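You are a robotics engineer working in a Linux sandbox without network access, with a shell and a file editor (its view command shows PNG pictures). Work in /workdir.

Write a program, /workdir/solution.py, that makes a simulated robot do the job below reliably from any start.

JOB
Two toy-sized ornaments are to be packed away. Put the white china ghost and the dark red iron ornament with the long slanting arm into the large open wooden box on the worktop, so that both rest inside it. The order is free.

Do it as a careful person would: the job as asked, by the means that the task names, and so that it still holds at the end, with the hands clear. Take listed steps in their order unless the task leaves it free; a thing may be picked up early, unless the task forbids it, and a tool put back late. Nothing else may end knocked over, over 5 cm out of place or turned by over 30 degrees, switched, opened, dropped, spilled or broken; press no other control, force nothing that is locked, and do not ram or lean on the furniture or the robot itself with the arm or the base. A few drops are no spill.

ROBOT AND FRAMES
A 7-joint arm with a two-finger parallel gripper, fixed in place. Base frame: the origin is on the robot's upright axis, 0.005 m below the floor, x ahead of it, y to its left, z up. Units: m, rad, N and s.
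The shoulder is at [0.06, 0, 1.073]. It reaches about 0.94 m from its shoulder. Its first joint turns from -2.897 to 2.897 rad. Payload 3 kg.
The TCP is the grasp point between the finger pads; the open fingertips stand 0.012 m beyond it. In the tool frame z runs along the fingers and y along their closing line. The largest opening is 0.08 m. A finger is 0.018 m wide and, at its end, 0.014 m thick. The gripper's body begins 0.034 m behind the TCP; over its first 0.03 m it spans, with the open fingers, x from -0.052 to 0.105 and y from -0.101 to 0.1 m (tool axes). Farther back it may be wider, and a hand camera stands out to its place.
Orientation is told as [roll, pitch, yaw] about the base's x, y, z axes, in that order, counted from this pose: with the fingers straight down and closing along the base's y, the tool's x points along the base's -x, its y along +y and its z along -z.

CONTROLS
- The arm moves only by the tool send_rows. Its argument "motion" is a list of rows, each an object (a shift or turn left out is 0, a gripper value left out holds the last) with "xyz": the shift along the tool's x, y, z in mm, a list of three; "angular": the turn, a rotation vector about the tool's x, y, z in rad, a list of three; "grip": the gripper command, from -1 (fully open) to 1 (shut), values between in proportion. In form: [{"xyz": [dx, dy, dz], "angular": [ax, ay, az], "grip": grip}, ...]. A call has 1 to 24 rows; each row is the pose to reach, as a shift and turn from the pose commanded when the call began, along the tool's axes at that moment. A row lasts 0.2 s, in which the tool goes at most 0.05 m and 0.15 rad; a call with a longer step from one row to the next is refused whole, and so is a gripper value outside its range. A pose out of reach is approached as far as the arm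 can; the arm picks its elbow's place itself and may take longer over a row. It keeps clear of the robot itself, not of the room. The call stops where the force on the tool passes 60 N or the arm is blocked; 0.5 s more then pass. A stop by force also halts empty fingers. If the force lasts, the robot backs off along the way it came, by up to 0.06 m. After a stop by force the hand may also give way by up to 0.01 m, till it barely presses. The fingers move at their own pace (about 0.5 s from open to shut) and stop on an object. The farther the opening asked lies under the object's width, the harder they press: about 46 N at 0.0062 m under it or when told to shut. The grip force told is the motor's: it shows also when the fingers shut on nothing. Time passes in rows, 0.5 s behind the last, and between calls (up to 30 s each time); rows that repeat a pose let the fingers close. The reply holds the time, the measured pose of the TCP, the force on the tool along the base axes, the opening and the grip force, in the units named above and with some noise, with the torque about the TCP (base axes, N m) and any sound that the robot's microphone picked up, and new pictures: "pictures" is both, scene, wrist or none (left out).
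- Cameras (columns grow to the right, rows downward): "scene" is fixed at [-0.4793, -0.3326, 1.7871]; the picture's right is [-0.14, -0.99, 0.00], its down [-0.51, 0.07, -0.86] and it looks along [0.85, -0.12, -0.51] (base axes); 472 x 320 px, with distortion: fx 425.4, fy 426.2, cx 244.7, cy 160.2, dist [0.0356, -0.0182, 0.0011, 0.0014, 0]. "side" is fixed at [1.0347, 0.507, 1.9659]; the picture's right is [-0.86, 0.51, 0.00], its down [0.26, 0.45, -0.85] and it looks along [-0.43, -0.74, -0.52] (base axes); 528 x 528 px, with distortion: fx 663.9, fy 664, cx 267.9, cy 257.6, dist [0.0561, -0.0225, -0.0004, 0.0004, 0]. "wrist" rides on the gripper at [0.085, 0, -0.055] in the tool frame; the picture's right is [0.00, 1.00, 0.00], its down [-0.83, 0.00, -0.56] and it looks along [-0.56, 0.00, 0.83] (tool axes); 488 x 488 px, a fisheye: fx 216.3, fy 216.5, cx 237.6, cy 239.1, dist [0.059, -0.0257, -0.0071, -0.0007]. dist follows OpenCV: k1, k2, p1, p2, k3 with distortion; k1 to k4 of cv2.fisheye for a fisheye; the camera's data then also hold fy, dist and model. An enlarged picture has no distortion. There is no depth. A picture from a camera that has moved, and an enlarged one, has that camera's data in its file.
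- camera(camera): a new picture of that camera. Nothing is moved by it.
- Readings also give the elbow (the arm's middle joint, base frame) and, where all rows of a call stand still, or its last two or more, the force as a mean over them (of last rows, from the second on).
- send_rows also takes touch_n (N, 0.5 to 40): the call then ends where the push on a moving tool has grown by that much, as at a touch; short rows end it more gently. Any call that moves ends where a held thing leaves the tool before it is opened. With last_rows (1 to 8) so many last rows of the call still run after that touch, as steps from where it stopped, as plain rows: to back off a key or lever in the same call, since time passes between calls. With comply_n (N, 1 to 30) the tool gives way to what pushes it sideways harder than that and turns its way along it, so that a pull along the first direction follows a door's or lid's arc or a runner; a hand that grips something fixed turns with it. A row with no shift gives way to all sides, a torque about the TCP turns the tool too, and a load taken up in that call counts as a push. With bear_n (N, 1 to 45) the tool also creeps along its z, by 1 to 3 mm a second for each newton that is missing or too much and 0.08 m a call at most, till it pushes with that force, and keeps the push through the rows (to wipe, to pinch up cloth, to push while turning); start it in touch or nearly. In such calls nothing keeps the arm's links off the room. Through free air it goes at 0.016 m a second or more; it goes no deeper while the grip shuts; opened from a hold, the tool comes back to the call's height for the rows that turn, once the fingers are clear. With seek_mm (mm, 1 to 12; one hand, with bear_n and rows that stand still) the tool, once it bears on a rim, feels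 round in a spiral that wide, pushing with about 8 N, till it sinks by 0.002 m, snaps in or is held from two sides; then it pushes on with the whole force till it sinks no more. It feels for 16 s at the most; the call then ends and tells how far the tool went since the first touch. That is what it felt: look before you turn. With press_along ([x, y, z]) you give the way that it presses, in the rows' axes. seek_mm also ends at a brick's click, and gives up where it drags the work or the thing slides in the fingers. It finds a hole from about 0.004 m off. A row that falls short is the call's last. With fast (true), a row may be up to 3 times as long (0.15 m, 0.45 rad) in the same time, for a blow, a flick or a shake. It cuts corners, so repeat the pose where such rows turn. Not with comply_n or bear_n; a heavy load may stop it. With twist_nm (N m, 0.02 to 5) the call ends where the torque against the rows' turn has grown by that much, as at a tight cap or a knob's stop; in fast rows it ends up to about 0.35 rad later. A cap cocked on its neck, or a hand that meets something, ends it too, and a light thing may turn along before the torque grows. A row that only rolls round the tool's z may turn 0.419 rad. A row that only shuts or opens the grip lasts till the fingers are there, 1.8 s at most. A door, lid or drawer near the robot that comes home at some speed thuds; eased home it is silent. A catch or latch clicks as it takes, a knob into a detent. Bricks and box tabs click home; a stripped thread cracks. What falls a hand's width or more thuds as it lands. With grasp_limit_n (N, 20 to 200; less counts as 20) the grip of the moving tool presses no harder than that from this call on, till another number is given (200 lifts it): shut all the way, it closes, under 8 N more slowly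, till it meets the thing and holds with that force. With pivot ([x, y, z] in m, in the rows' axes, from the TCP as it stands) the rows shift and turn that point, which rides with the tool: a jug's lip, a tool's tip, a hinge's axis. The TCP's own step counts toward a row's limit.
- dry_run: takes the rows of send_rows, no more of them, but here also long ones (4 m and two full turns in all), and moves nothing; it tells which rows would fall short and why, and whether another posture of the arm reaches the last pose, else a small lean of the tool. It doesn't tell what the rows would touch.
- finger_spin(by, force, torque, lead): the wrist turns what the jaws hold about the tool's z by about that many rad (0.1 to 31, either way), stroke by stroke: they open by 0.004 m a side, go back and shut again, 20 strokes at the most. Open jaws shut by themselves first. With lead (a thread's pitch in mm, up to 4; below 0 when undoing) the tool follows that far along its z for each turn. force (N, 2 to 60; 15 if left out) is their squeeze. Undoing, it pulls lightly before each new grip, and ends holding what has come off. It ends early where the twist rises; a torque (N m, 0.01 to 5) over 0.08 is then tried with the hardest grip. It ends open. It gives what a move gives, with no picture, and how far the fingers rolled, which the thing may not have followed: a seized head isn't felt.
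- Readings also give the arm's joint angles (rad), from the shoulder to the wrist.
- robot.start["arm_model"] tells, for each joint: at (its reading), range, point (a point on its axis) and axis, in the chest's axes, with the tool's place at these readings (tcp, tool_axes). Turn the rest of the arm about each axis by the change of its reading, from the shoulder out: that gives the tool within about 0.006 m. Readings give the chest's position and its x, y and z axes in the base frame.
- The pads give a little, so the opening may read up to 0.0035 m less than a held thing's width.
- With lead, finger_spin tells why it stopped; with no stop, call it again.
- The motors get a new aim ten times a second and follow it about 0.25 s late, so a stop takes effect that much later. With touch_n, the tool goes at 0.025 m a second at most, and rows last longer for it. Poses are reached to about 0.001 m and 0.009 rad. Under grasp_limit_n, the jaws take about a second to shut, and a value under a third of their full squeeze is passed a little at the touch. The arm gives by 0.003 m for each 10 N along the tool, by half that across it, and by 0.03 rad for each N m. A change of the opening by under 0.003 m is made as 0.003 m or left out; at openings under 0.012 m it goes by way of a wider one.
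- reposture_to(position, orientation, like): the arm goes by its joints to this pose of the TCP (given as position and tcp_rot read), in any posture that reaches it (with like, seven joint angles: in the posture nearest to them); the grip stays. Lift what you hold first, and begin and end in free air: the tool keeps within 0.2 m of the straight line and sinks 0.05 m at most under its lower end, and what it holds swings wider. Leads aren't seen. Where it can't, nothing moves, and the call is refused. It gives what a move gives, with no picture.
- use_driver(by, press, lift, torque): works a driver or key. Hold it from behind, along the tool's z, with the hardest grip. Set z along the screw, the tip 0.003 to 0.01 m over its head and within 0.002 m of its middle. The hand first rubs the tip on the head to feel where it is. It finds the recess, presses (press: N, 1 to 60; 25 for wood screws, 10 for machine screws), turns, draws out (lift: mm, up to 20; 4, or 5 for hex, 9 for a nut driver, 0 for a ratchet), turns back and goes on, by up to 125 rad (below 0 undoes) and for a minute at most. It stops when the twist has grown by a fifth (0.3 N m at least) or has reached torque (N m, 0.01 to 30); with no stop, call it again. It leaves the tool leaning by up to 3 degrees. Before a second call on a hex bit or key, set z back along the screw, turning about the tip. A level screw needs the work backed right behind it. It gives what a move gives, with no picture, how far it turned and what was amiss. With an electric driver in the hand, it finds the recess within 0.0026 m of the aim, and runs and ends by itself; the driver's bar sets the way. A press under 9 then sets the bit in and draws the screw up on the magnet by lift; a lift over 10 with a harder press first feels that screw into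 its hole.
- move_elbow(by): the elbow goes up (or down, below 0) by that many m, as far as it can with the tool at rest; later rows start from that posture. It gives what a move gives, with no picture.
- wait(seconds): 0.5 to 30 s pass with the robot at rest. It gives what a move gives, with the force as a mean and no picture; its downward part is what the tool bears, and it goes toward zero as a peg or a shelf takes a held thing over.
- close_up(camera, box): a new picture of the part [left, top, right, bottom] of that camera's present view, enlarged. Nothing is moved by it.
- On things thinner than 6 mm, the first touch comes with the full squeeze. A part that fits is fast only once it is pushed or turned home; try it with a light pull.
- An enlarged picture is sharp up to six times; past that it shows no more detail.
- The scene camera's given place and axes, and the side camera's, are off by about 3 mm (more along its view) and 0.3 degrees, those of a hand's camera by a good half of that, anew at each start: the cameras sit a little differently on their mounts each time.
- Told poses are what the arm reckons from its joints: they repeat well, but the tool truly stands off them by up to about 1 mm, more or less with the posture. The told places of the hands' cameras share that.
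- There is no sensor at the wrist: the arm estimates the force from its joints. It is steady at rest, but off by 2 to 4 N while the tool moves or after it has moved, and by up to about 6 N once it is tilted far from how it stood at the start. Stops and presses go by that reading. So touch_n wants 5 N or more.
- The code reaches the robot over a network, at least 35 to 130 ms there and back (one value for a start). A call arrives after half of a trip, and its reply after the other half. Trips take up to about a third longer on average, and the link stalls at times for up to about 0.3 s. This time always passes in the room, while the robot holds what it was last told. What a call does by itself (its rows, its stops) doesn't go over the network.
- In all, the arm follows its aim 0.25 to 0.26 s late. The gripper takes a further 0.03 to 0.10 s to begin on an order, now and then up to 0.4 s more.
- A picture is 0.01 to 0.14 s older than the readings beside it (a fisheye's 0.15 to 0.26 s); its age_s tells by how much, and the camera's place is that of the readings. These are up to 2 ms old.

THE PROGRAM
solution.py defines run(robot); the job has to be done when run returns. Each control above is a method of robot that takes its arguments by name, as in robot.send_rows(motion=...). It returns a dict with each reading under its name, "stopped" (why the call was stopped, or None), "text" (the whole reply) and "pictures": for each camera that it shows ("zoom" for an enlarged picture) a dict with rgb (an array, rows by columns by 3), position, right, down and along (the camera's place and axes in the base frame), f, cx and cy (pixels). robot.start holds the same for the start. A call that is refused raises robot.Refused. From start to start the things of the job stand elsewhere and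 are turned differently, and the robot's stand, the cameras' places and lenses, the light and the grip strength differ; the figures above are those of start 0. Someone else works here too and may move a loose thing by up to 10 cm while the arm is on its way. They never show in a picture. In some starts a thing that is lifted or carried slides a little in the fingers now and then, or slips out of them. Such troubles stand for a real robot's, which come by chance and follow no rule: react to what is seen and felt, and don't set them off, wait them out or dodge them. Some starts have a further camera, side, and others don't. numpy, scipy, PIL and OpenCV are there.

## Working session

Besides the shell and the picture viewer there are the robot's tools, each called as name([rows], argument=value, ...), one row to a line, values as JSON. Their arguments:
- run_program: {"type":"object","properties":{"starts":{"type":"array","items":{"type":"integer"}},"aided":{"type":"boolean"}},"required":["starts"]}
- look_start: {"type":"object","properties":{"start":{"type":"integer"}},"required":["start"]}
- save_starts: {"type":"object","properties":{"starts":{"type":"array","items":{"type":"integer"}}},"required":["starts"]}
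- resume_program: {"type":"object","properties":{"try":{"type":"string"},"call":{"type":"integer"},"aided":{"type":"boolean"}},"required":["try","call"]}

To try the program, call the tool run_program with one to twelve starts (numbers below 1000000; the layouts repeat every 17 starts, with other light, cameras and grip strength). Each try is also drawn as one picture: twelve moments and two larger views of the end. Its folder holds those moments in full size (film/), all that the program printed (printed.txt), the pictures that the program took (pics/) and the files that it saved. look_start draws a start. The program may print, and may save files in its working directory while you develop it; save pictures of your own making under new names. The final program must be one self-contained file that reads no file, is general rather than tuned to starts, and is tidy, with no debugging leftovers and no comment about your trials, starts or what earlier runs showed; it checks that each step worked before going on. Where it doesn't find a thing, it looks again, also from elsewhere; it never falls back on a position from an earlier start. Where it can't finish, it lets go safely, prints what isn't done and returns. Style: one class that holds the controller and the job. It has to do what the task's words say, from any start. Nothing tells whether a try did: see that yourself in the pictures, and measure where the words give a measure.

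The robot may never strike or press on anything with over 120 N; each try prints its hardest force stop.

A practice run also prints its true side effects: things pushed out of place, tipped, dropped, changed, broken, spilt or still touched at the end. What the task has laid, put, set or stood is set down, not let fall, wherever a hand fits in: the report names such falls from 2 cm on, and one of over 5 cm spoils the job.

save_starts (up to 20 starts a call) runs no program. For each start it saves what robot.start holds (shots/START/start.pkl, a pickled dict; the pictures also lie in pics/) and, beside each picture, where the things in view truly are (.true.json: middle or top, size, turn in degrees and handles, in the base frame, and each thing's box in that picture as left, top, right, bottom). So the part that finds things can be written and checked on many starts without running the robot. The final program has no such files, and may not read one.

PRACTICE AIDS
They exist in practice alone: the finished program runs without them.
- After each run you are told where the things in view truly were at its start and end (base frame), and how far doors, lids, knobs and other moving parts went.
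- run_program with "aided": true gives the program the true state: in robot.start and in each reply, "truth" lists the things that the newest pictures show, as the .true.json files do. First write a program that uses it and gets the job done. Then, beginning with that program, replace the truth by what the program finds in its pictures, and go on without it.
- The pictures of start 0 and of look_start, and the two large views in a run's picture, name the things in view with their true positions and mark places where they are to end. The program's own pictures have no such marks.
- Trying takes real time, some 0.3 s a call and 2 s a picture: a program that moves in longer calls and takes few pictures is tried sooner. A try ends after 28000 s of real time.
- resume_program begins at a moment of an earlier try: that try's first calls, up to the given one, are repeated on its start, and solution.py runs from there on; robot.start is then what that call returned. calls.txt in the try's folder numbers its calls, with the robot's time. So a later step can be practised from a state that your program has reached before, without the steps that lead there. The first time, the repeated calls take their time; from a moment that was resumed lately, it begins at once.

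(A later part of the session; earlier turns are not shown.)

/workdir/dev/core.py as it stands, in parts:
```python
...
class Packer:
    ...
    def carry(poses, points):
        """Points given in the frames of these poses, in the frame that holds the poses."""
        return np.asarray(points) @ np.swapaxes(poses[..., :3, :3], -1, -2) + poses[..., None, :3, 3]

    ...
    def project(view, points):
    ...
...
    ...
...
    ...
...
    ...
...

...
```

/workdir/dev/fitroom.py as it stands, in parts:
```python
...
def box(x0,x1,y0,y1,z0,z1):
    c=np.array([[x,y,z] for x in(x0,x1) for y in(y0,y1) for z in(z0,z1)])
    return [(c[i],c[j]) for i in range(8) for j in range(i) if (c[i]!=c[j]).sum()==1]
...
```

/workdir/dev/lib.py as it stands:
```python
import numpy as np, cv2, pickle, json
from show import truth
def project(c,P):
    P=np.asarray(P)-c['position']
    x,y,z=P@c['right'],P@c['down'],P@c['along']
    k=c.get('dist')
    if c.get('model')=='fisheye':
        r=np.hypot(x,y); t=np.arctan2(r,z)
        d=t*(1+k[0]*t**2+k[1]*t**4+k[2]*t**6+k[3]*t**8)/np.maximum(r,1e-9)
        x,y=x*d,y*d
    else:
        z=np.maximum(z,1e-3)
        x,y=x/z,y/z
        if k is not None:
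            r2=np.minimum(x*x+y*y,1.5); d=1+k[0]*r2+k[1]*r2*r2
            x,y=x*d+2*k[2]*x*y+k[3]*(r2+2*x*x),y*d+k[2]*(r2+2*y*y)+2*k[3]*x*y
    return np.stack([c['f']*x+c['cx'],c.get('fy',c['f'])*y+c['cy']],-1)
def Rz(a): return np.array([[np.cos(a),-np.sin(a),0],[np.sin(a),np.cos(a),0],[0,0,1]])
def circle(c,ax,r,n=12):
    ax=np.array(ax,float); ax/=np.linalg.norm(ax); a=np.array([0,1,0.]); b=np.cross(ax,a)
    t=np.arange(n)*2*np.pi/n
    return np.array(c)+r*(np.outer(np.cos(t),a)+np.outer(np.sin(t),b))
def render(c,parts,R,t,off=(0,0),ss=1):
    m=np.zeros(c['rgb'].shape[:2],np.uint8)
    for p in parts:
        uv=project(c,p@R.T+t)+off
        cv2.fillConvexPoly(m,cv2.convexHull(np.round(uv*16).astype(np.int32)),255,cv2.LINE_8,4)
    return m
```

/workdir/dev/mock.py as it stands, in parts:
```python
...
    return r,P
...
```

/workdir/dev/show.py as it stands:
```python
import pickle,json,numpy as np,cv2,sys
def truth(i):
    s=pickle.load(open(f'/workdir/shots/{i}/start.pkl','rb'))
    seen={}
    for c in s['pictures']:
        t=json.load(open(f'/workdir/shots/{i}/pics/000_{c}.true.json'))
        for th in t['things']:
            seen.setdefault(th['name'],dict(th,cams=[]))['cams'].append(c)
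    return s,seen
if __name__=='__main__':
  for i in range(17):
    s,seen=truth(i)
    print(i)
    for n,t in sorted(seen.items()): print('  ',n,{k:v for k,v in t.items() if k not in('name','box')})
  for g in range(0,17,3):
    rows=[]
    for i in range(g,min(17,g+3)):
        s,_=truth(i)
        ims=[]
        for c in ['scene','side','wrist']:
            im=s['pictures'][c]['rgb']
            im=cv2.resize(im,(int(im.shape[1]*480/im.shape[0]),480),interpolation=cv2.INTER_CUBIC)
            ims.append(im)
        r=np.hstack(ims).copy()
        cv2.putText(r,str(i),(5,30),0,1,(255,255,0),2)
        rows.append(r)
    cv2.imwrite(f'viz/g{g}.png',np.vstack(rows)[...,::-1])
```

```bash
        self.axes, self.offsets, self.tool_turn = axes, np.diff(points, axis=0, prepend=0), tool
        self.limits = np.array(model["range"]).T + [[0.1], [-0.1]]
        self.limits[:, 3] = 0.6, 2.8

    def frames(self, joints):
        """Poses of the seven links and of the tool."""
        turns = self.turn(joints[..., None] * self.axes)
        links = self.pose(self.offsets, np.concatenate(
            [turns, np.broadcast_to(self.tool_turn, turns.shape[:-3] + (1, 3, 3))], -3))
        for link in range(1, 8):
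            links[..., link, :, :] = links[..., link - 1, :, :] @ links[..., link, :, :]
        return links

    def solve(self, goals, joints, rounds):
        """Joint angles for tool poses by least joint motion, as the arm itself moves; and which are reached."""
        joints = np.array(joints, float)
        for left in range(rounds, -1, -1):
            frames = self.frames(joints)
            tool = frames[:, 7]
            twist = Rotation.from_matrix(goals[:, :3, :3] @ tool[:, :3, :3].swapaxes(1, 2)).as_rotvec()
            error = np.c_[goals[:, :3, 3] - tool[:, :3, 3], 0.3 * twist]
            if not left:
                return joints, np.linalg.norm(error, axis=1) < 0.002
            axes = np.einsum("nlij,lj->nli", frames[:, :7, :3, :3], self.axes)
            effect = np.concatenate([np.cross(axes, tool[:, None, :3, 3] - frames[:, :7, :3, 3]), 0.3 * axes], -1)
            step = (effect @ np.linalg.solve(effect.swapaxes(1, 2) @ effect + 2e-4 * np.eye(6), error[..., None]))[..., 0]
            step /= np.maximum(1, np.abs(step).max(1, keepdims=True) / 0.4)
            joints = np.clip(joints + step, *self.limits)

    def joints(self):
        return np.array(self.state["joint angles"])

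    def hand(self, opening=MAX_OPENING):
        """Spheres (x, y, z, radius) round the fingers, the gripper, its camera and the wrist, in the tool frame."""
        gap = opening / 2
        return np.r_[self.grid(0, (-gap - 0.008, gap + 0.008), (0.003, -0.009), 0.0095),
                     self.grid(0, (-gap - 0.015, gap + 0.015), -0.024, 0.013),
                     self.grid(0, np.linspace(-0.082, 0.082, 7), -0.055, 0.022),
                     self.grid(0, np.linspace(-0.072, 0.072, 5), -0.084, 0.034),
                     self.grid(0, 0, (-0.125, -0.165, -0.205, -0.245), 0.05),
                     [(0, 0.08, -0.115, 0.022), (0, -0.06, -0.118, 0.034), (0.085, 0, -0.058, 0.024),
                      (0.055, 0, -0.082, 0.016), (-0.03, 0, -0.063, 0.028)]]

    def loaded_hand(self, name, hold, opening):
        """The hand's spheres together with those of a thing held at this pose in the tool frame."""
        spheres = self.shapes[name]["spheres"]
        return np.r_[self.hand(opening), np.c_[self.carry(hold, spheres[:, :3]), spheres[:, 3]]]

    def gap_to_thing(self, centres, radii, name, pose):
        spheres = self.shapes[name]["spheres"]
        others = self.carry(pose, spheres[:, :3])
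        squares = (centres ** 2).sum(-1)[..., None] - 2 * centres @ others.T + (others ** 2).sum(-1)
        return ((np.sqrt(np.maximum(squares, 0)) - spheres[:, 3]).min(-1) - radii).min(-1)

    def clearance(self, centres, radii, ignore=None):
        """The least distance of each set of spheres from the room, the stand, the box and the ornaments."""
        gaps = np.full(centres.shape[:-1], 1.0, np.float32)
        solids = [(self.kitchen, self.furniture() + list(self.KEEP_OUT)), (np.eye(4), self.STAND),
                  (self.box, self.hollow(self.BOX, self.BOX_WALL))]
        for frame, blocks in solids:
            local = np.moveaxis((centres - frame[:3, 3]) @ frame[:3, :3], -1, 0).astype(np.float32, order="C")
            for block in blocks:
                x, y, z = (np.maximum(block[2 * i] - local[i], local[i] - block[2 * i + 1]) for i in range(3))
                outside = np.sqrt(np.maximum(x, 0) ** 2 + np.maximum(y, 0) ** 2 + np.maximum(z, 0) ** 2)
                gaps = np.minimum(gaps, outside + np.minimum(np.maximum(np.maximum(x, y), z), 0))
        least = (gaps - radii).min(-1)
        for name, pose in self.things.items():
            if pose is not None and name not in (ignore, self.held):
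                least = np.minimum(least, self.gap_to_thing(centres, radii, name, pose))
        return least

    def hand_clearance(self, tools, spheres, ignore=None):
        return self.clearance(self.carry(tools, spheres[:, :3]), spheres[:, 3], ignore)

    def link_clearance(self, frames):
        centres = np.concatenate([self.carry(frames[..., link, :, :], np.array(spheres)[:, :3])
                                  for link, spheres in self.LINKS.items()], -2)
        return self.clearance(centres, np.concatenate(list(self.LINKS.values()))[:, 3]) - 0.005

    @classmethod
    def risk(cls, clearance):
        """The cost of coming this near to something."""
        return 8 * np.maximum(0, 1 - clearance / cls.ROOMY) ** 2 + np.where(
            clearance < cls.TOO_TIGHT, cls.UNFIT * (1 + 100 * (cls.TOO_TIGHT - clearance)), 0)

    # ------------------------------------------------------------------ planning

    def strain(self, lines, joints):
        """The cost for the arm of following lines of tool poses from these joint angles, and where it ends."""
        course, reached = [joints], True
        for step in range(lines.shape[1]):
            joints, there = self.solve(lines[:, step], joints, 4)
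            course.append(joints)
            reached = reached & there
        course = np.stack(course, 1)
        slack = np.minimum(course - self.limits[0], self.limits[1] - course).min(1)
        cost = 3 * (np.maximum(0, 1 - slack / 0.35) ** 2).sum(1) + self.UNFIT * ~reached
        cost += 2 * np.maximum(0, np.abs(course[:, -1] - course[:, 0]).max(1) - 0.6)
        return cost + self.risk(self.link_clearance(self.frames(course)).min(1)), joints

    def postures(self, lines, near):
        """For each line of tool poses: the cost of the best posture to follow it in, and its first joint angles."""
        wrists = lines[:, 0, :3, 3] - 0.2 * lines[:, 0, :3, 2] - self.offsets[0]
        seeds = [np.tile(near, (len(lines), 1))]
        for swing, roll in itertools.product((-0.7, 0.0, 0.7), (0.6, -2.2)):
            seeds.append(np.tile([swing, -0.1, -swing, 1.8, 0.0, 1.3, roll], (len(lines), 1)))
            seeds[-1][:, 0] += np.arctan2(wrists[:, 1], wrists[:, 0])
        repeated = np.tile(lines, (len(seeds), 1, 1, 1))
        joints, reached = self.solve(repeated[:, 0], np.concatenate(seeds), 18)
        costs = np.full(len(joints), 10.0 * self.UNFIT)
        if reached.any():
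            costs[reached] = self.strain(repeated[reached], joints[reached])[0]
        costs += 0.5 * np.linalg.norm((joints - near) * (1, 1, 1, 1, 0.7, 0.7, 0.5), axis=1)
        best = costs.reshape(len(seeds), -1).argmin(0) * len(lines) + np.arange(len(lines))
        return costs[best], joints[best]

    def grasp_line(self, grasps):
        """Tool poses of the approach to a grasp and of the lift after it."""
        approach = [grasps @ self.pose((0, 0, -back)) for back in np.linspace(self.STANDOFF, 0, 4)]
        return np.stack(approach + [self.pose((0, 0, self.LIFT)) @ grasps], -3)

    def grasp_risk(self, name, grasps, width):
        lines = self.grasp_line(grasps)
        lifted = self.pose((0, 0, self.LIFT)) @ self.things[name]
        load = self.hand_clearance(lifted, self.shapes[name]["spheres"], name)
        going = self.hand_clearance(lines[:, :4], self.hand(), name).min(1)
        leaving = self.hand_clearance(lines[:, 4], self.hand(width), name)
        return self.risk(np.minimum(going, leaving)) + self.UNFIT * (load < -0.02)

    def grasp_choices(self, name):
        """Grasps of the thing as it lies, as (cost, tool pose, width, joint angles), best first."""
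        pose, shape = self.things[name], self.shapes[name]
        lean, bearing = np.radians(self.grid((3, 12, 21, 30, 39, 48, 57, 66, 75), np.arange(0, 360, 15))).T
        ways = np.c_[np.sin(lean) * np.cos(bearing), np.sin(lean) * np.sin(bearing), -np.cos(lean)]
        grasps, costs, widths = [], [], []
        for (middle, axis, width, cost), side in itertools.product(shape["handles"], (1, -1)):
            closing = side * self.unit(np.cross(ways, pose[:3, :3] @ axis))
            tools = self.pose(self.carry(pose, [middle])[0], np.stack([np.cross(closing, ways), closing, ways], -1))
            hand = self.hand()
            fits = self.gap_to_thing(self.carry(self.grasp_line(tools)[:, :4], hand[:, :3]), hand[:, 3], name, pose)
            jaws = self.hand(width + 0.012)[:6]
            shuts = self.gap_to_thing(self.carry(tools, jaws[:, :3]), jaws[:, 3], name, pose)
            lever = np.linalg.norm((self.carry(pose, [middle])[0] - self.middle(name, pose))[:2])
            grasps.append(tools)
            widths.append(np.full(len(tools), width))
            costs.append(cost + 40 * lever + 1.5 * lean ** 2 + 2 * closing[:, 2] ** 2
                         + self.grasp_risk(name, tools, width) + self.UNFIT * ((fits.min(1) < 0.003) | (shuts < 0)))
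        grasps, costs, widths = np.concatenate(grasps), np.concatenate(costs), np.concatenate(widths)
        keep = np.argsort(costs)[:240]
        keep = keep[costs[keep] < self.UNFIT]
        if not len(keep):
            return []
        strain, joints = self.postures(self.grasp_line(grasps[keep]), self.joints())
        choices = zip(costs[keep] + strain, grasps[keep], widths[keep], joints)
        return sorted((choice for choice in choices if choice[0] < self.UNFIT), key=lambda choice: choice[0])

    def set_down_line(self, tools):
        """Tool poses from above the box down to a set-down, and of the retreat after it."""
        down = [self.pose((0, 0, height)) @ tools for height in np.linspace(self.HOVER, 0, 4)]
        return np.stack(down + [tools @ self.pose((0, 0, -back * self.STANDOFF)) for back in (0.5, 1.0)], -3)

    def set_down_risk(self, name, hold, tools):
        lines, spheres = self.set_down_line(tools), self.shapes[name]["spheres"]
        x, y, _ = np.moveaxis(np.abs(self.carry(np.linalg.inv(self.box) @ tools @ hold, spheres[:, :3])), -1, 0)
        room = (np.minimum(self.BOX[1] - x, self.BOX[3] - y) - self.BOX_WALL - spheres[:, 3]).min(-1)
        for other, pose in self.things.items():
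            if other != name and pose is not None:
                centres = self.carry(lines[:, 1:4] @ hold, spheres[:, :3])
                room = np.minimum(room, self.gap_to_thing(centres, spheres[:, 3], other, pose).min(1))
        costs = self.risk(room)
        fit = costs < self.UNFIT
        costs[fit] += self.risk(self.hand_clearance(lines[fit], self.hand(), name).min(1, initial=1.0))
        return costs

    def plan_set_down(self, name, hold, attitude, near):
        """The best set-down in the box of a thing held like this, as (cost, tool pose, joint angles)."""
        places = self.grid(np.linspace(-0.15, 0.15, 11), np.linspace(-0.09, 0.09, 7), self.BOX_WALL,
                           np.radians(np.arange(0, 360, 15)))
        rest = self.pose((0, 0, 0), self.box[:3, :3].T @ attitude)
        rest[:3, 3] = (*-self.middle(name, rest)[:2], -self.corners(name, rest)[:, 2].min())
        tools = self.box @ self.level_pose(places) @ rest @ np.linalg.inv(hold)
        costs = self.set_down_risk(name, hold, tools)
        if not any(self.inside(other) for other in self.things if other != name):
            costs += 25 * np.maximum(0, 0.11 - np.abs(places[:, 0]))
        reach = np.linalg.norm(tools[:, :3, 3] - 0.2 * tools[:, :3, 2] - self.offsets[0], axis=1)
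        order = np.argsort(costs + 20 * np.maximum(0, np.abs(reach - 0.52) - 0.1))
        keep = np.concatenate([order[places[order, 3] == yaw][:4] for yaw in np.unique(places[:, 3])])
        keep = keep[costs[keep] < self.UNFIT]
        if not len(keep):
            return self.UNFIT, None, None
        strain, joints = self.postures(self.set_down_line(tools[keep]), near)
        best = np.argmin(costs[keep] + strain)
        return costs[keep][best] + strain[best], tools[keep][best], joints[best]

    def plan_grasp(self, name):
        """The best grasp from which the thing can also be set down in the box."""
        pose, tried, best = self.things[name], [], (self.UNFIT, None, None, None)
        for cost, grasp, width, joints in self.grasp_choices(name):
            if len(tried) >= 10 or (len(tried) >= 4 and best[0] < tried[0][0] + 4):
                break
            hold = np.linalg.inv(grasp) @ pose
            key = np.r_[grasp[2, :3], 10 * (grasp[:3, 3] - pose[:3, 3])]
            if all(np.linalg.norm(key - other) > 0.12 for _, other in tried):
                tried.append((cost, key))
                cost += self.plan_set_down(name, hold, pose[:3, :3], joints)[0]
                best = min(best, (cost, grasp, width, joints), key=lambda choice: choice[0])
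        if best[1] is None:
            raise RuntimeError(f"no clear grasp of the {name}")
        return best[1:]

    def plan_route(self, goal):
        """Joint angles to pass on a clear way to the goal; a held thing stays level and over the worktop."""
        start = self.joints()
        spheres = self.loaded_hand(self.held, self.hold, self.state["width"]) if self.held else self.hand()
        shares = np.linspace(0, 1, 11)[1:, None]
        up = self.tool()[2, :3]

        def cost(vias):
            stops = np.concatenate([np.tile(start, (len(vias), 1, 1)), vias, np.tile(goal, (len(vias), 1, 1))], 1)
            legs = np.diff(stops, axis=1)
            frames = self.frames((stops[:, :-1, None] + legs[:, :, None] * shares).reshape(len(vias), -1, 7))
            tools = frames[:, :, 7]
            gaps = np.minimum(self.hand_clearance(tools, spheres), self.link_clearance(frames))
            gone = np.linalg.norm(tools[..., :3, 3] - self.tool()[:3, 3], axis=-1)
            gaps += np.maximum(0, self.TOO_TIGHT + 0.002 - present) * (gone < 0.06)
            total = 3 * np.minimum(self.risk(gaps - 0.01), 12).mean(1) + self.risk(gaps.min(1))
            total += 0.5 * np.linalg.norm(legs, axis=2).sum(1)
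            total += 3 * np.linalg.norm(np.diff(tools[..., :3, 3], axis=1), axis=2).sum(1)
            if self.held:
                inward = self.carry(np.linalg.inv(self.kitchen), self.middle(self.held, tools @ self.hold))[..., 0]
                total += 30 * np.maximum(0, self.WORKTOP[0] + 0.08 - inward).mean(1)
                total += 15 * (1 - tools[..., 2, :3] @ up).max(1)
            return total

        here = self.frames(start)
        present = min(self.hand_clearance(here[7], spheres), self.link_clearance(here))
        vias = np.linspace(start, goal, 4)[1:3]
        best = cost(vias[None])[0]
        for spread in (0.05, 0.1, 0.04, 0.02, 0.2, 0.1, 0.05, 0.3, 0.1, 0.05):
            if spread == 0.2 and best < 15:
                break
            seeds = vias + self.random.normal(0, 2 * spread, (50, 1, 7))
            poses = np.tile(self.frames(vias)[:, 7], (50, 1, 1, 1))
            poses[..., :3, 3] += self.random.normal(0, 0.7 * spread, (50, 1, 3))
            poses[..., :3, 3] += self.random.normal(0, 0.7 * spread, (50, 2, 3))
            if self.held:
                poses[..., :3, :3] = self.turn(np.cross(poses[..., :3, :3] @ up, (0, 0, 1))) @ poses[..., :3, :3]
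            else:
                poses[..., :3, :3] = self.turn(self.random.normal(0, 1.5 * spread, (50, 2, 3))) @ poses[..., :3, :3]
            trials = self.solve(poses.reshape(-1, 4, 4), seeds.reshape(-1, 7), 6)[0].reshape(-1, 2, 7)
            costs = cost(trials)
            if costs.min() < best:
                vias, best = trials[np.argmin(costs)], costs.min()
        if best >= self.UNFIT:
            raise RuntimeError("no clear way for the arm")
        return [*vias, goal]

    def plan_look(self, target, distance):
        """Joint angles from which the hand's camera sees this point, from a side it was not yet seen from."""
        pitch, yaw, scale = self.grid((-0.5, -0.25, 0, 0.25, 0.5), np.radians(np.arange(0, 360, 20)),
                                      (0.75, 1.0, 1.25)).T
        turns = self.turn(np.outer(yaw, (0, 0, 1))) @ self.turn(np.outer(pitch, (0, 1, 0))) @ self.FINGERS_DOWN
        rays = turns @ self.SIGHT_LINE
        eyes = target - distance * scale[:, None] * rays
        tools = self.pose(eyes - turns @ self.CAMERA, turns)
        patch = target + self.grid((-0.04, 0.04), (-0.04, 0.04), 0)
        costs = self.risk(self.hand_clearance(tools, self.hand()) - 0.02) + 3 * np.abs(scale - 1) + pitch ** 2
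        costs += 10 * self.hidden(eyes[:, None], patch, self.screens()[:2]).mean(1)
        for earlier, eye in self.looked[-8:]:
            if np.linalg.norm(earlier - target) < 0.1:
                costs += 4 * np.exp(-np.sum((eyes - eye) ** 2, axis=1) / (0.5 * distance) ** 2)
        keep = np.argsort(costs)[:90]
        strain, joints = self.postures(tools[keep, None], self.joints())
        best = np.argmin(costs[keep] + strain)
        if costs[keep][best] + strain[best] >= self.UNFIT:
            raise RuntimeError("no clear place to look from")
        self.looked.append((target, eyes[keep][best]))
        return joints[best]

    # ------------------------------------------------------------------ moving

    def command(self, control, **arguments):
        """Call a control of the robot, keep its readings and notice when a held thing is gone."""
        try:
            self.state = control(**arguments)
        except self.robot.Refused as refusal:
            raise RuntimeError(f"the robot refused a move: {refusal}") from refusal
        if self.held and self.state["width"] < self.EMPTY:
            name, self.held = self.held, None
            self.things[name] = None
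            raise RuntimeError(f"the {name} slipped out of the fingers")
        if self.held:
            self.things[self.held] = self.tool() @ self.hold
        return self.state["stopped"]

    def travel(self, goal):
        """Go to these joint angles, in legs short enough to keep to the planned way."""
        if np.abs(goal - self.joints()).max() < 0.02:
            return
        for stop in self.plan_route(goal):
            legs = int(np.abs(stop - self.joints()).max() / 0.7) + 1
            for joints in np.linspace(self.joints(), stop, legs + 1)[1:]:
                tool = self.frames(joints)[7]
                angles = Rotation.from_matrix(tool[:3, :3] @ self.FINGERS_DOWN).as_euler("xyz")
                stopped = self.command(self.robot.reposture_to, position=tool[:3, 3].tolist(),
                                       orientation=angles.tolist(), like=joints.tolist())
                if stopped:
                    raise RuntimeError(f"the arm was stopped on its way: {stopped}")

    def slide(self, goal, speed, **options):
        """Move the tool straight to a pose at about this speed; tells why it stopped early, if it did."""
        change = np.linalg.inv(self.tool()) @ goal
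        shift, twist = change[:3, 3], Rotation.from_matrix(change[:3, :3]).as_rotvec()
        duration = max(np.linalg.norm(shift) / speed, np.linalg.norm(twist) / 0.4)
        shares = np.linspace(0, 1, int(np.clip(np.ceil(duration / self.ROW_TIME), 1, 24)) + 1)[1:]
        if "touch_n" not in options:
            shares = (shares + shares ** 2 * (3 - 2 * shares)) / 2
        rows = [{"xyz": (1000 * share * shift).tolist(), "angular": (share * twist).tolist()} for share in shares]
        return self.command(self.robot.send_rows, motion=rows, **options)

    def grip(self, *openings):
        rows = [{"grip": float(np.clip(1 - 2 * opening / self.MAX_OPENING, -1, 1))} for opening in openings]
        self.command(self.robot.send_rows, motion=rows)

E
cat > p3.py <<'E'
    # ------------------------------------------------------------------ looking

    def fixed_views(self):
        return [self.prepare(self.robot.camera(camera=name)["pictures"][name])
                for name in self.robot.start["pictures"] if name != "wrist"]

    def hand_view(self):
        self.command(self.robot.wait, seconds=0.5)
        return self.prepare(self.robot.camera(camera="wrist")["pictures"]["wrist"])

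    def find_room(self):
        """Find the kitchen and the box in the first pictures and refine both from a nearer view."""
        views = [self.prepare(picture) for picture in self.robot.start["pictures"].values()]
        self.kitchen, support = self.fit_kitchen(views, self.guess_kitchen(views))
        if support < self.GOOD_EDGES:
            raise RuntimeError("the worktop was not found")
        self.box, support = self.fit_box(views, self.guess_box(views))
        for view in views:
            if "rays" in view:
                self.update_things(view)
        self.travel(self.plan_look(self.carry(self.kitchen, [(0.1, 0.2, 0.08)])[0], 0.45))
        view = self.hand_view()
        self.kitchen = self.fit_kitchen(views + [view] * 2, [self.kitchen])[0]
        self.box[2, 3] = self.kitchen[2, 3]
        self.update_box(view)
        self.update_things(view)

    def update_box(self, view):
        """Follow the box in a hand view; where it is not seen in its place, search with all cameras."""
        rim = self.carry(self.box, self.grid((-0.21, 0, 0.21), (-0.15, 0, 0.15), self.BOX[5]))
        if self.in_sight(view, rim, [(self.kitchen, self.furniture())]).sum() < 6:
            return
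        pose, support = self.fit_box([view], [self.box])
        if support < self.GOOD_EDGES or self.shift(pose, self.box) > 0.012:
            views = [view] + self.fixed_views()
            pose, support = self.fit_box(views, [self.box] + self.guess_box(views))
        if support >= self.GOOD_EDGES:
            self.box = pose

    def update_things(self, view):
        """Refine the pose of each thing in view; one that is not where it was is searched for."""
        for name, pose in self.things.items():
            if name == self.held:
                continue
            if pose is not None:
                if self.match(view, name, pose)[1] < self.ENOUGH_IN_SIGHT:
                    continue
                pose = self.fit_resting([view], name, pose, 0.004, 4)
                quality = self.match(view, name, pose)[0]
            if pose is None or quality < self.SURE_MATCH:
                found, better = self.search(view, name)
                if pose is None or better > quality + 0.03:
                    pose, quality = found, better
                    if quality >= self.FAIR_MATCH:
                        pose = self.fit_resting([view], name, pose, 0.002, 3)
            self.things[name] = pose if quality >= self.FAIR_MATCH else None

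    def update_hold(self, view):
        """See how the held thing sits in the fingers now."""
        name, tool = self.held, self.tool()
        pose = self.fit_thing([view], name, tool @ self.hold, (0.004, 0, 0.004, 0, 0.08, 0), 3, tool[:3, :3])
        if self.match(view, name, pose)[0] >= self.FAIR_MATCH:
            self.things[name], self.hold = pose, np.linalg.inv(tool) @ pose

    def look(self):
        view = self.hand_view()
        if self.held:
            self.update_hold(view)
        self.update_box(view)
        self.update_things(view)

    def find(self, name):
        """Look at one place after another until the thing is seen."""
        places = self.carry(self.kitchen, [(0.05, 0.2, 0.05), (0.11, -0.12, 0.36), (0.3, 0.15, 0.05),
                                           (-0.09, -0.25, 0.05), (0.15, 0.75, 0.05)])
        places = [places[0], self.box[:3, 3] + (0, 0, 0.1), *places[1:]]
        if name == "ghost" and not self.lifted[name]:
            places.insert(0, places.pop(2))
        for place in places * 2:
            if self.things[name] is not None:
                return
            try:
                self.travel(self.plan_look(place, 0.35))
            except RuntimeError as trouble:
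                print(trouble)
                continue
            self.look()
        if self.things[name] is None:
            raise RuntimeError(f"the {name} was not found")

    # ------------------------------------------------------------------ the job

    @staticmethod
    def shift(first, second):
        """How far two poses are apart, a turn counting at 0.1 m from the axis."""
        turn = Rotation.from_matrix(first[:3, :3] @ second[:3, :3].T).magnitude()
        return np.linalg.norm(first[:3, 3] - second[:3, 3]) + 0.1 * turn

    def inside(self, name):
        """Whether the thing was last seen resting on the box's floor, all of it within the walls."""
        if self.things[name] is None or name == self.held:
            return False
        x, y, z = self.carry(np.linalg.inv(self.box), self.corners(name, self.things[name])).T
        return np.abs(x).max() < self.BOX[1] and np.abs(y).max() < self.BOX[3] and z.min() < self.BOX_WALL + 0.01

    def seen_grasp(self, name, hold):
        """Look, and give the tool pose that takes the thing this way where it is now."""
        self.look()
        if self.things[name] is None:
            raise RuntimeError(f"the {name} is no longer where it was")
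        return self.things[name] @ np.linalg.inv(hold)

    def pick(self, name):
        planned, width, joints = self.plan_grasp(name)
        hold = np.linalg.inv(planned) @ self.things[name]
        self.travel(joints)
        grasp = self.seen_grasp(name, hold)
        line = self.grasp_line(grasp[None])
        cost = self.grasp_risk(name, grasp[None], width) + self.strain(line, self.joints()[None])[0]
        if self.shift(grasp, planned) > 0.025 or cost[0] >= self.UNFIT:
            raise RuntimeError(f"the {name} needs another grasp")
        self.slide(line[0, 1], 0.06)
        if self.slide(grasp, 0.025, touch_n=10):
            raise RuntimeError(f"the hand touched something on its way to the {name}")
        if self.shift(self.seen_grasp(name, hold), grasp) > 0.015:
            raise RuntimeError(f"the {name} is not between the fingers")
        self.grip(width + 0.016, width + 0.008, width, 0.0, 0.0)
        if abs(self.state["width"] - width) > 0.012 or self.state["grasp_force"] < 15:
            raise RuntimeError(f"the fingers did not close on the {name} as they should")
        self.held, self.hold, self.attitude = name, hold, self.things[name][:3, :3]
        self.lifted[name] = True
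        if self.slide(self.pose((0, 0, self.LIFT)) @ self.tool(), 0.05):
            raise RuntimeError(f"the {name} could not be lifted")

    def put(self, name):
        for _ in range(4):
            cost, tool, joints = self.plan_set_down(name, self.hold, self.attitude, self.joints())
            if cost >= self.UNFIT:
                raise RuntimeError(f"no clear place for the {name} in the box")
            place = np.linalg.inv(self.box) @ tool @ self.hold
            self.travel(joints)
            self.look()
            aim = self.box @ place @ np.linalg.inv(self.hold)
            line = self.set_down_line(aim[None])
            cost = self.set_down_risk(name, self.hold, aim[None]) + self.strain(line, self.joints()[None])[0]
            if self.shift(aim, tool) < 0.04 and cost[0] < self.UNFIT:
                break
        else:
            raise RuntimeError(f"no steady place for the {name} in the box")
        self.slide(line[0, 0], 0.06)
        if not self.slide(self.pose((0, 0, 0.025)) @ aim, 0.06):
            self.slide(self.pose((0, 0, -0.015)) @ aim, 0.01, touch_n=5)
        if self.tool()[2, 3] > aim[2, 3] + 0.04:
            self.slide(line[0, 0], 0.06)
            raise RuntimeError(f"the {name} met something above the box's floor")
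        self.release()

    def release(self):
        """Open the fingers gently and draw them straight back."""
        self.held, width = None, self.state["width"]
        self.grip(width + 0.004, width + 0.012, self.MAX_OPENING)
        self.slide(self.tool() @ self.pose((0, 0, -self.STANDOFF)), 0.06)

    def free_hand(self):
        """After a setback: open the empty hand, and draw it back where it is near something and has room."""
        if self.state["width"] < self.MAX_OPENING - 0.005:
            self.grip(self.MAX_OPENING)
        tool = self.tool()
        ways = np.array([tool, tool @ self.pose((0, 0, -0.08)), self.pose((0, 0, 0.06)) @ tool])
        gaps = np.minimum(self.hand_clearance(ways, self.hand()), self.ROOMY)
        costs = self.strain(ways[:, None], np.tile(self.joints(), (3, 1)))[0] + self.risk(gaps)
        if gaps[0] < 0.02 and np.argmin(costs) > 0:
            self.slide(ways[np.argmin(costs)], 0.05)

    def confirm(self):
        """Look into the box with the hand well clear; whether both things rest in it."""
        self.travel(self.plan_look(self.box[:3, 3] + (0, 0, 0.1), 0.32))
        self.look()
        return all(map(self.inside, self.things))

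    def work(self):
        """Do the next step of the job; whether the job is done."""
        name = self.held or next((name for name in self.things if not self.inside(name)), None)
        if name is None:
            return self.confirm()
        if not self.held:
            self.find(name)
            if self.inside(name):
                return False
            self.pick(name)
        self.put(name)
        self.look()
        return False

    def run(self):
        self.find_room()
        for _ in range(self.MAX_STEPS):
            try:
                if self.work():
                    print("Both ornaments rest in the box.")
                    return
            except RuntimeError as trouble:
                print(f"{trouble}; trying again")
                if not self.held:
                    self.free_hand()
        print("Not done:", ", ".join(name for name in self.things if not self.inside(name)))


def run(robot):
    Packer(robot).run()
E
python3 - <<'E'
s=open('p1.py').read()
s=s.replace("\n    WORKTOP_HEIGHT = 0.91\n","\n")
s=s.replace("from scipy.spatial.transform","from scipy.spatial import ConvexHull\nfrom scipy.spatial.transform")
s=s.replace("    WORKTOP = (","    WORKTOP_HEIGHT = 0.91  # a standard kitchen's; only seeds the search\n    WORKTOP = (")
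a=s.index("    FINGERS_DOWN =");b=s.index("    # ------------------------------------------------------------------ geometry")
s=s[:a]+'''    # Spheres (x, y, z, radius) round the upper arm, the elbow, the forearm and the wrist, by link.
    LINKS = {
        2: [(0.0, 0.0, -0.08, 0.065), (0.02, 0.02, -0.03, 0.065)],
        3: [(0.0, -0.055, 0.0, 0.062), (0.0, 0.055, 0.0, 0.062), (-0.05, 0.0, 0.04, 0.06)],
        4: [(0.0, 0.0, -0.29, 0.06), (0.0, 0.01, -0.23, 0.06), (0.0, 0.05, -0.18, 0.045),
            (0.0, 0.075, -0.125, 0.042), (0.0, 0.08, -0.065, 0.045), (0.0, 0.075, 0.0, 0.057),
            (0.0, 0.005, 0.0, 0.06)],
    }
    FINGERS_DOWN = np.diag([-1.0, 1.0, -1.0])
    CAMERA = np.array([0.085, 0.0, -0.055])
    SIGHT_LINE = np.array([-0.44, 0.0, 0.898])  # from the hand's camera, passing clear of the fingers
    MAX_OPENING = 0.08
    EMPTY = 0.005
    ROW_TIME = 0.2

    STANDOFF, LIFT, HOVER = 0.09, 0.045, 0.11
    ROOMY, TOO_TIGHT, UNFIT = 0.035, 0.004, 100.0
    GOOD_EDGES, ENOUGH_IN_SIGHT, FAIR_MATCH, SURE_MATCH = 0.25, 0.5, 0.55, 0.78
    MAX_STEPS = 16

    def __init__(self, robot):
        self.robot = robot
        self.state = robot.start
        self.random = np.random.default_rng(0)
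        self.build_arm(robot.start["arm_model"], robot.start["chest position"])
        self.shapes = {"iron": self.iron_shape(), "ghost": self.ghost_shape()}
        for shape in self.shapes.values():
            shape["rests"] = self.resting_poses(shape)
        self.kitchen = self.box = None
        self.things = dict.fromkeys(self.shapes)
        self.lifted = dict.fromkeys(self.shapes, False)
        self.held = self.hold = self.attitude = None
        self.looked = []

'''+s[b:]
s=s.replace('''
        tone = np.log''','''        view["iron"] = usable * np.minimum.reduce([soft(0.34 * (red - blue) - (green - blue), 3),
                                                   soft(0.66 * red - green - 3, 4), soft(red - green - 14, 6),
                                                   soft(100 - green, 10)])
        view["ghost"] = usable * np.minimum(soft(colour.min(-1) - 0.62 * colour.max(-1), 12),
                                            soft(colour.min(-1) - 75, 20))

        tone = np.log''')
open('core.py','w').write(s+open('p2.py').read()+open('p3.py').read())
E
rm p1.py p2.py p3.py; sed -i 's/from p1 /from core /' t1.py
cat > mock.py <<'E'
"""kinematic mock: truth-based perception, to test the planner"""
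import sys,time
from fitroom import *
from core import Packer
from scipy.spatial.transform import Rotation as Ro
np.set_printoptions(precision=3,suppress=True,linewidth=200)
def tpose(t,P):
    if t['name'].startswith('antique'):
        return P.level_pose([*t['centre'][:2],t['foot_top_z'][0],np.radians(t['yaw']-90)])@P.pose((-0.0085,0,0))
    return P.level_pose([*t['centre'][:2],t['foot_top_z'][0],np.radians(t['yaw'])])
class Rb:
    class Refused(Exception): pass
    def __init__(s,start): s.start=start; s.q=np.array(start['joint angles']); s.w=0.08; s.n=0; s.minc=(1,''); s.tag=''; s.tilt=0
    def reply(s,st=None):
        T=s.P.frames(s.q)[7]; s.n+=1
        return {'position':T[:3,3],'tcp_rot':Ro.from_matrix(T[:3,:3]@s.P.FINGERS_DOWN).as_euler('xyz'),'joint angles':s.q.copy(),'width':s.w,'grasp_force':46,'stopped':st}
    def check(s,qs,kind):
        P=s.P; f=P.frames(np.array(qs)); sp=P.loaded_hand(P.held,P.hold,s.w) if P.held and kind=='travel' else P.hand(s.w)
        c=np.minimum(P.hand_clearance(f[:,7],sp,None if kind=='travel' else P.cur),P.link_clearance(f)).min()
        s.minc=min(s.minc,(round(float(c),3),kind+' '+s.tag))
        if P.held: s.tilt=max(s.tilt,np.degrees(np.arccos(np.clip(((f[:,7]@P.hold)[:,2,:3]@P.attitude[2]).min(),-1,1))))
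    def reposture_to(s,position,orientation,like):
        s.check(np.linspace(s.q,like,20),'travel'); s.q=np.array(like); return s.reply()
    def wait(s,seconds): return s.reply()
    def send_rows(s,motion,**o):
        P=s.P; T=P.frames(s.q)[7]; qs=[]; st=None
        for r in motion:
            if 'grip' in r:
                s.w=(1-r['grip'])*0.04
                if s.w<0.06 and P.things.get(P.cur) is not None: s.w=max(s.w,{'iron':0.026,'ghost':0.042}[P.cur])
            G=T@P.pose(np.array(r.get('xyz',[0,0,0]))/1000,P.turn(r.get('angular',[0,0,0])))
            if P.held and 'touch_n' in o and P.corners(P.held,G@P.hold)[:,2].min()<P.box[2,3]+0.009: st='touch';break
            q,ok=P.solve(G[None],s.q[None],5); s.q=q[0]; qs.append(s.q)
            if not ok[0]: print('   SHORT')
        if qs: s.check(qs,'slide')
        return s.reply(st)
class M(Packer):
    cur=None
    def find_room(s): s.travel(s.plan_look(s.carry(s.kitchen,[(0.1,0.2,0.08)])[0],0.45))
    def look(s): pass
    def pick(s,n): s.cur=n; s.robot.tag='pick '+n; Packer.pick(s,n)
    def put(s,n): s.robot.tag='put '+n; Packer.put(s,n)
    def plan_grasp(s,n):
        g,w,j=Packer.plan_grasp(s,n); K=s.kitchen[:3,:3].T@g[:3,:3]
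        s.note+=f" {n}: lean {np.degrees(np.arccos(-g[2,2])):.0f} roll {np.degrees(np.arcsin(g[2,1])):.0f} camz {g[2,0]:.1f} h {(np.linalg.inv(s.things[n])@g)[:3,3]} risk {s.grasp_risk(n,g[None],w)[0]:.1f};"
        return g,w,j
def setup(i):
    s,t=truth(i); r=Rb(s); P=M(r); r.P=P; P.note=''
    views=[P.prepare(p) for p in s['pictures'].values()]
    P.kitchen=P.fit_kitchen(views,P.guess_kitchen(views))[0]; P.kitchen[2,3]=t['fruit crate']['foot_top_z'][0]
    P.box=tpose(t['fruit crate'],P); P.things={'iron':tpose(t['antique stirrer ornament'],P),'ghost':tpose(t['china ghost ornament'],P)}
    return r,P
if __name__=='__main__':
    for i in map(int,sys.argv[1:]):
        r,P=setup(i); t0=time.time(); P.run()
        print(i,f'{time.time()-t0:.0f}s calls {r.n} min {r.minc} tilt {r.tilt:.0f}',P.note,flush=True)
E
export OMP_NUM_THREADS=1 OPENBLAS_NUM_THREADS=1; python3 mock.py 0 1 2 3 4 5 6 7 8 > o1.txt 2>&1 & python3 mock.py 9 10 11 12 13 14 15 16 > o2.txt 2>&1; wait; cat o1.txt o2.txt | grep -v Both | uniq -c
```

```text
      1 0 4s calls 40 min (0.019, 'travel ') tilt 3  iron: lean 12 roll -7 camz -0.2 h [0.006 0.    0.086] risk 0.0; ghost: lean 30 roll -0 camz -0.5 h [-0.    -0.     0.102] risk 0.0;
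      1 1 4s calls 42 min (0.019, 'travel put ghost') tilt 4  iron: lean 30 roll -25 camz 0.3 h [0.006 0.    0.086] risk 1.5; ghost: lean 21 roll -0 camz -0.4 h [0.    0.    0.102] risk 0.0;
      1 2 3s calls 39 min (0.007, 'slide pick iron') tilt 3  iron: lean 21 roll 17 camz 0.2 h [ 0.024 -0.     0.088] risk 5.3; ghost: lean 48 roll -0 camz -0.7 h [0.    0.    0.102] risk 0.4;
      1 3 4s calls 40 min (0.004, 'travel ') tilt 1  iron: lean 30 roll -27 camz 0.2 h [0.006 0.    0.086] risk 0.0; ghost: lean 39 roll -0 camz -0.6 h [0.    0.    0.102] risk 0.5;
      1 4 4s calls 40 min (-0.006, 'travel ') tilt 3  iron: lean 12 roll -2 camz 0.2 h [ 0.006 -0.     0.086] risk 0.0; ghost: lean 39 roll -0 camz -0.6 h [0.    0.    0.102] risk 0.0;
      1 5 4s calls 39 min (0.032, 'slide pick iron') tilt 3  iron: lean 39 roll -38 camz 0.1 h [0.006 0.    0.086] risk 0.1; ghost: lean 48 roll -0 camz -0.7 h [0.    0.    0.102] risk 0.0;
      1 6 4s calls 40 min (0.022, 'travel ') tilt 2  iron: lean 39 roll 39 camz -0.1 h [0.006 0.    0.086] risk 0.0; ghost: lean 39 roll -0 camz -0.6 h [ 0.    -0.     0.102] risk 0.4;
      1 7 4s calls 40 min (0.023, 'travel ') tilt 3  iron: lean 21 roll -20 camz -0.1 h [0.006 0.    0.086] risk 0.0; ghost: lean 48 roll -0 camz -0.7 h [0.    0.    0.102] risk 0.1;
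      1 8 4s calls 38 min (0.033, 'slide pick ghost') tilt 3  iron: lean 12 roll 4 camz 0.2 h [ 0.006 -0.     0.086] risk 0.0; ghost: lean 39 roll -0 camz -0.6 h [0.    0.    0.102] risk 0.0;
      1 9 4s calls 41 min (0.027, 'travel pick ghost') tilt 5  iron: lean 3 roll -3 camz -0.0 h [0.006 0.    0.086] risk 0.0; ghost: lean 30 roll -0 camz -0.5 h [0.    0.    0.102] risk 0.1;
      1 10 4s calls 45 min (0.018, 'travel put iron') tilt 5  iron: lean 21 roll 7 camz 0.3 h [0.006 0.    0.086] risk 0.0; ghost: lean 39 roll -0 camz -0.6 h [0.    0.    0.102] risk 0.0;
      1 11 4s calls 44 min (0.004, 'travel ') tilt 5  iron: lean 21 roll -0 camz 0.4 h [0.006 0.    0.086] risk 0.0; ghost: lean 48 roll -0 camz -0.7 h [-0.     0.     0.102] risk 0.7;
      1 12 4s calls 39 min (-0.038, 'travel ') tilt 2  iron: lean 3 roll -2 camz -0.0 h [ 0.006 -0.     0.086] risk 0.0; ghost: lean 21 roll -0 camz -0.4 h [ 0.    -0.     0.102] risk 0.0;
      1 13 4s calls 38 min (0.017, 'travel put ghost') tilt 1  iron: lean 39 roll -39 camz 0.1 h [0.006 0.    0.086] risk 0.5; ghost: lean 30 roll -0 camz -0.5 h [ 0.    -0.     0.102] risk 0.0;
      1 14 4s calls 40 min (0.018, 'travel ') tilt 2  iron: lean 30 roll -26 camz 0.3 h [0.006 0.    0.086] risk 0.0; ghost: lean 39 roll -0 camz -0.6 h [0.    0.    0.102] risk 0.0;
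      1 15 4s calls 39 min (0.029, 'slide pick iron') tilt 2  iron: lean 21 roll -21 camz 0.0 h [0.006 0.    0.086] risk 0.2; ghost: lean 30 roll -0 camz -0.5 h [0.    0.    0.102] risk 0.0;
      1 16 4s calls 40 min (0.021, 'travel put ghost') tilt 3  iron: lean 12 roll -1 camz 0.2 h [ 0.006 -0.     0.086] risk 0.0; ghost: lean 30 roll -0 camz -0.5 h [0.    0.    0.102] risk 0.0;
```

```bash
cd /workdir/dev; python3 - <<'E'
from mock import *
for i in (3,4,11,12,10,15):
    r,P=setup(i); f=P.frames(r.q)
    out=[]
    for link,sp in P.LINKS.items():
        for x in sp:
            c=P.carry(f[link],np.array([x[:3]])); out.append((round(float(P.clearance(c,np.array([x[3]]))),3),link,c[0].round(2).tolist()))
    print(i,r.q,sorted(out)[:2],P.hand_clearance(f[7],P.hand()))
print([len(s['rests']) for s in P.shapes.values()],[s['rests'][:,2,:] for s in P.shapes.values()])
ims=[]
for i,cam in((12,'scene'),(7,'side'),(5,'side'),(3,'scene')):
    r,P=setup(i); f=P.frames(r.q); c=r.start['pictures'][cam]; sc=520/c['rgb'].shape[0]
    im=cv2.resize(c['rgb'],None,fx=sc,fy=sc,interpolation=cv2.INTER_CUBIC)
    for link,sp in list(P.LINKS.items())+[(7,P.hand())]:
        for x in sp:
            p=P.carry(f[link],np.array([x[:3]]))[0]; uv=project(c,p)*sc
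            cv2.circle(im,tuple(map(int,uv)),int(sc*c['f']*x[3]/((p-c['position'])@c['along'])),(255,0,0) if link<7 else (0,0,255),1,cv2.LINE_AA)
    for b in P.STAND[1:]:
        for a,e in box(*b):
            cv2.polylines(im,[(project(c,np.linspace(a,e,10))*sc).astype(np.int32)],False,(0,255,255))
    ims.append(im)
cv2.imwrite('../viz/a.png',np.vstack([np.hstack(ims[:2]),np.hstack(ims[2:])])[...,::-1])
E
```

```text
3 [ 0.993 -0.457  0.145  1.48   0.075  2.114  1.162] [(0.009, 4, [0.01, 0.15, 1.6]), (0.01, 4, [0.01, 0.09, 1.57])] 0.0839988831281662
4 [ 0.106 -0.489  0.216  1.407  0.127  2.208  0.37 ] [(-0.001, 4, [0.0, 0.03, 1.51]), (0.0, 3, [-0.02, 0.02, 1.45])] 0.23220821118354798
11 [ 1.22  -0.351  0.108  1.491  0.04   2.     1.339] [(0.009, 4, [0.01, 0.19, 1.58]), (0.014, 4, [0.02, 0.24, 1.61])] 0.12859751677513123
12 [ 1.55  -0.499  0.014  1.67   0.007  1.97   1.566] [(-0.033, 4, [-0.02, 0.24, 1.62]), (-0.027, 4, [-0.02, 0.18, 1.59])] 0.06670779919624328
10 [-1.318 -0.279 -0.061  1.466 -0.017  1.953 -1.384] [(0.048, 3, [-0.0, -0.0, 1.4]), (0.066, 3, [0.06, -0.01, 1.46])] 0.2118747951254517
15 [ 1.07  -0.34   0.087  1.52   0.031  1.96   1.164] [(0.043, 3, [-0.01, 0.0, 1.4]), (0.047, 4, [0.06, 0.03, 1.51])] 0.07717403954267502
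[3, 2] [array([[ 0.   ,  0.   ,  1.   ,  0.   ],
       [-0.012, -0.962, -0.271,  0.036],
       [-0.012,  0.962, -0.271,  0.036]]), array([[ 0.   ,  0.   ,  1.   ,  0.   ],
       [-0.975, -0.154, -0.16 ,  0.038]])]
```

View /workdir/viz/a.png

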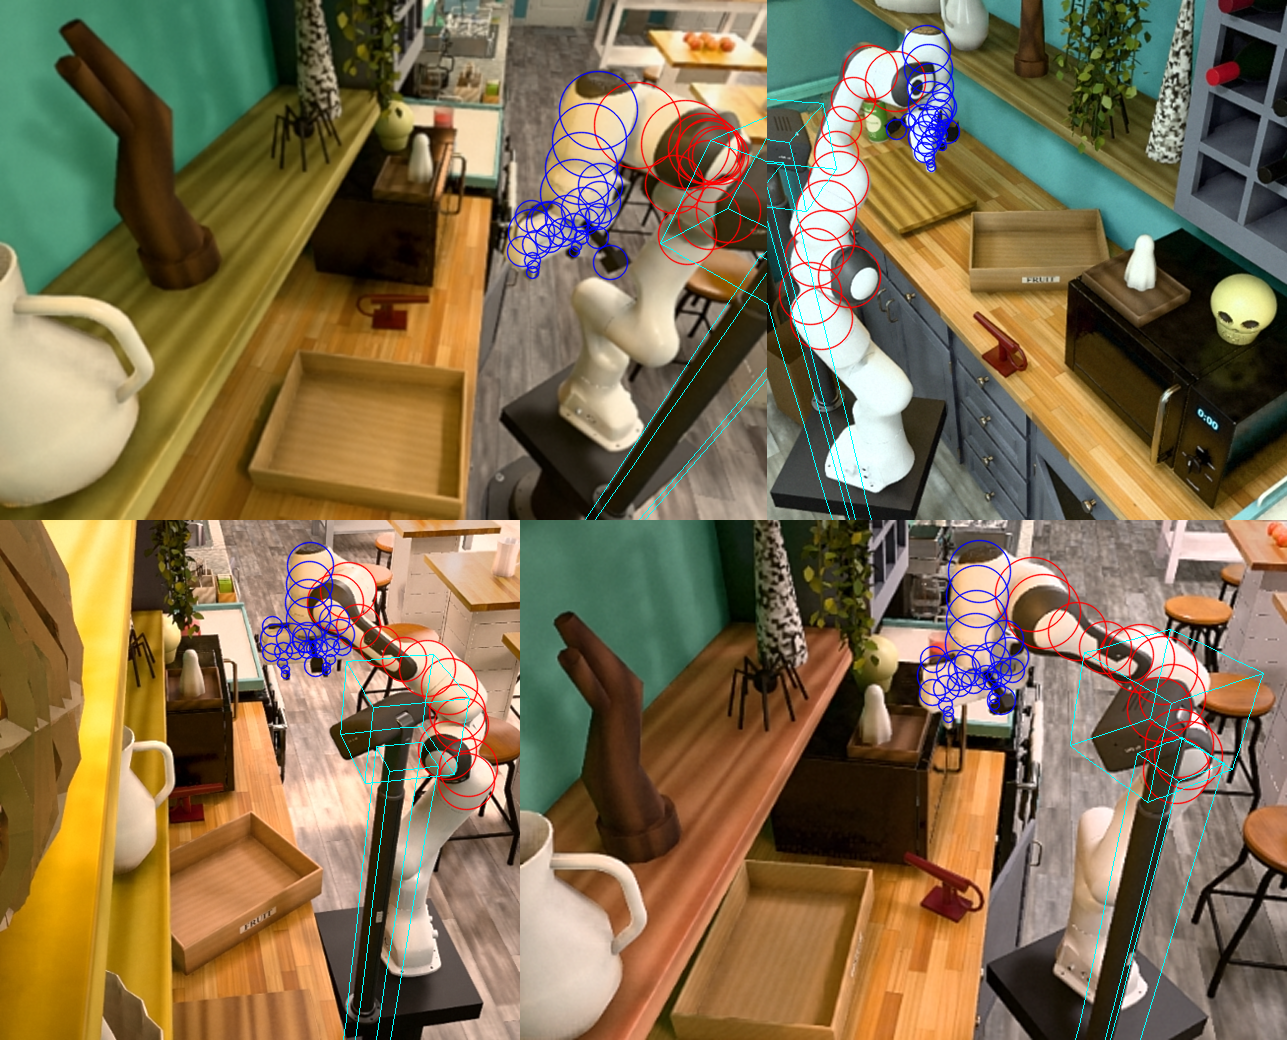

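```bash
cd /workdir/dev; python3 - <<'E'
from lib import *
from scipy.optimize import least_squares
def tri(obs):
    cs=[(truth(i)[0]['pictures'][c],np.array(uv)/sc) for i,c,uv,sc in obs]
    r=least_squares(lambda p:np.concatenate([project(c,p)-uv for c,uv in cs]),[-0.2,0.2,1.2]); return r.x.round(3),r.fun.round(1)
print('foot',tri([(7,'side',(826-767,405),520/528),(16,'scene',(797,503),1.875),(5,'side',(365,1008-520),520/528)]))
print('top',tri([(3,'scene',(1160-520,775-520),520/320),(5,'side',(393,755-520),520/528),(7,'side',(781-767,175),520/528)]))
print('head',tri([(3,'scene',(1140-520,722-520),520/320),(5,'side',(378,722-520),520/528),(7,'side',(783-767,138),520/528),(5,'scene',(580,1120-960),1.5)]))
for nm,o in dict(left=[(3,'scene',(1110-520,745-520),520/320),(5,'side',(343,740-520),520/528),(5,'scene',(525,1150-960),1.5)]).items(): print(nm,tri(o))
E
```

```text
foot (array([-0.169,  0.165,  0.737]), array([ 0.7, -1.6, -1.7, -1.1,  0.4,  1.5]))
top (array([-0.15 ,  0.172,  1.478]), array([-4. , -6.9, -1.9,  2.9, -4.8,  2.7]))
head (array([-0.136,  0.201,  1.555]), array([ 1.3, -1. ,  0.1, -1.3, -3.2,  2.5, -3.5, -0.3]))
left (array([-0.152,  0.268,  1.534]), array([ 0.9,  3.2,  1.1, -1.7, -1.2, -0.8]))
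```

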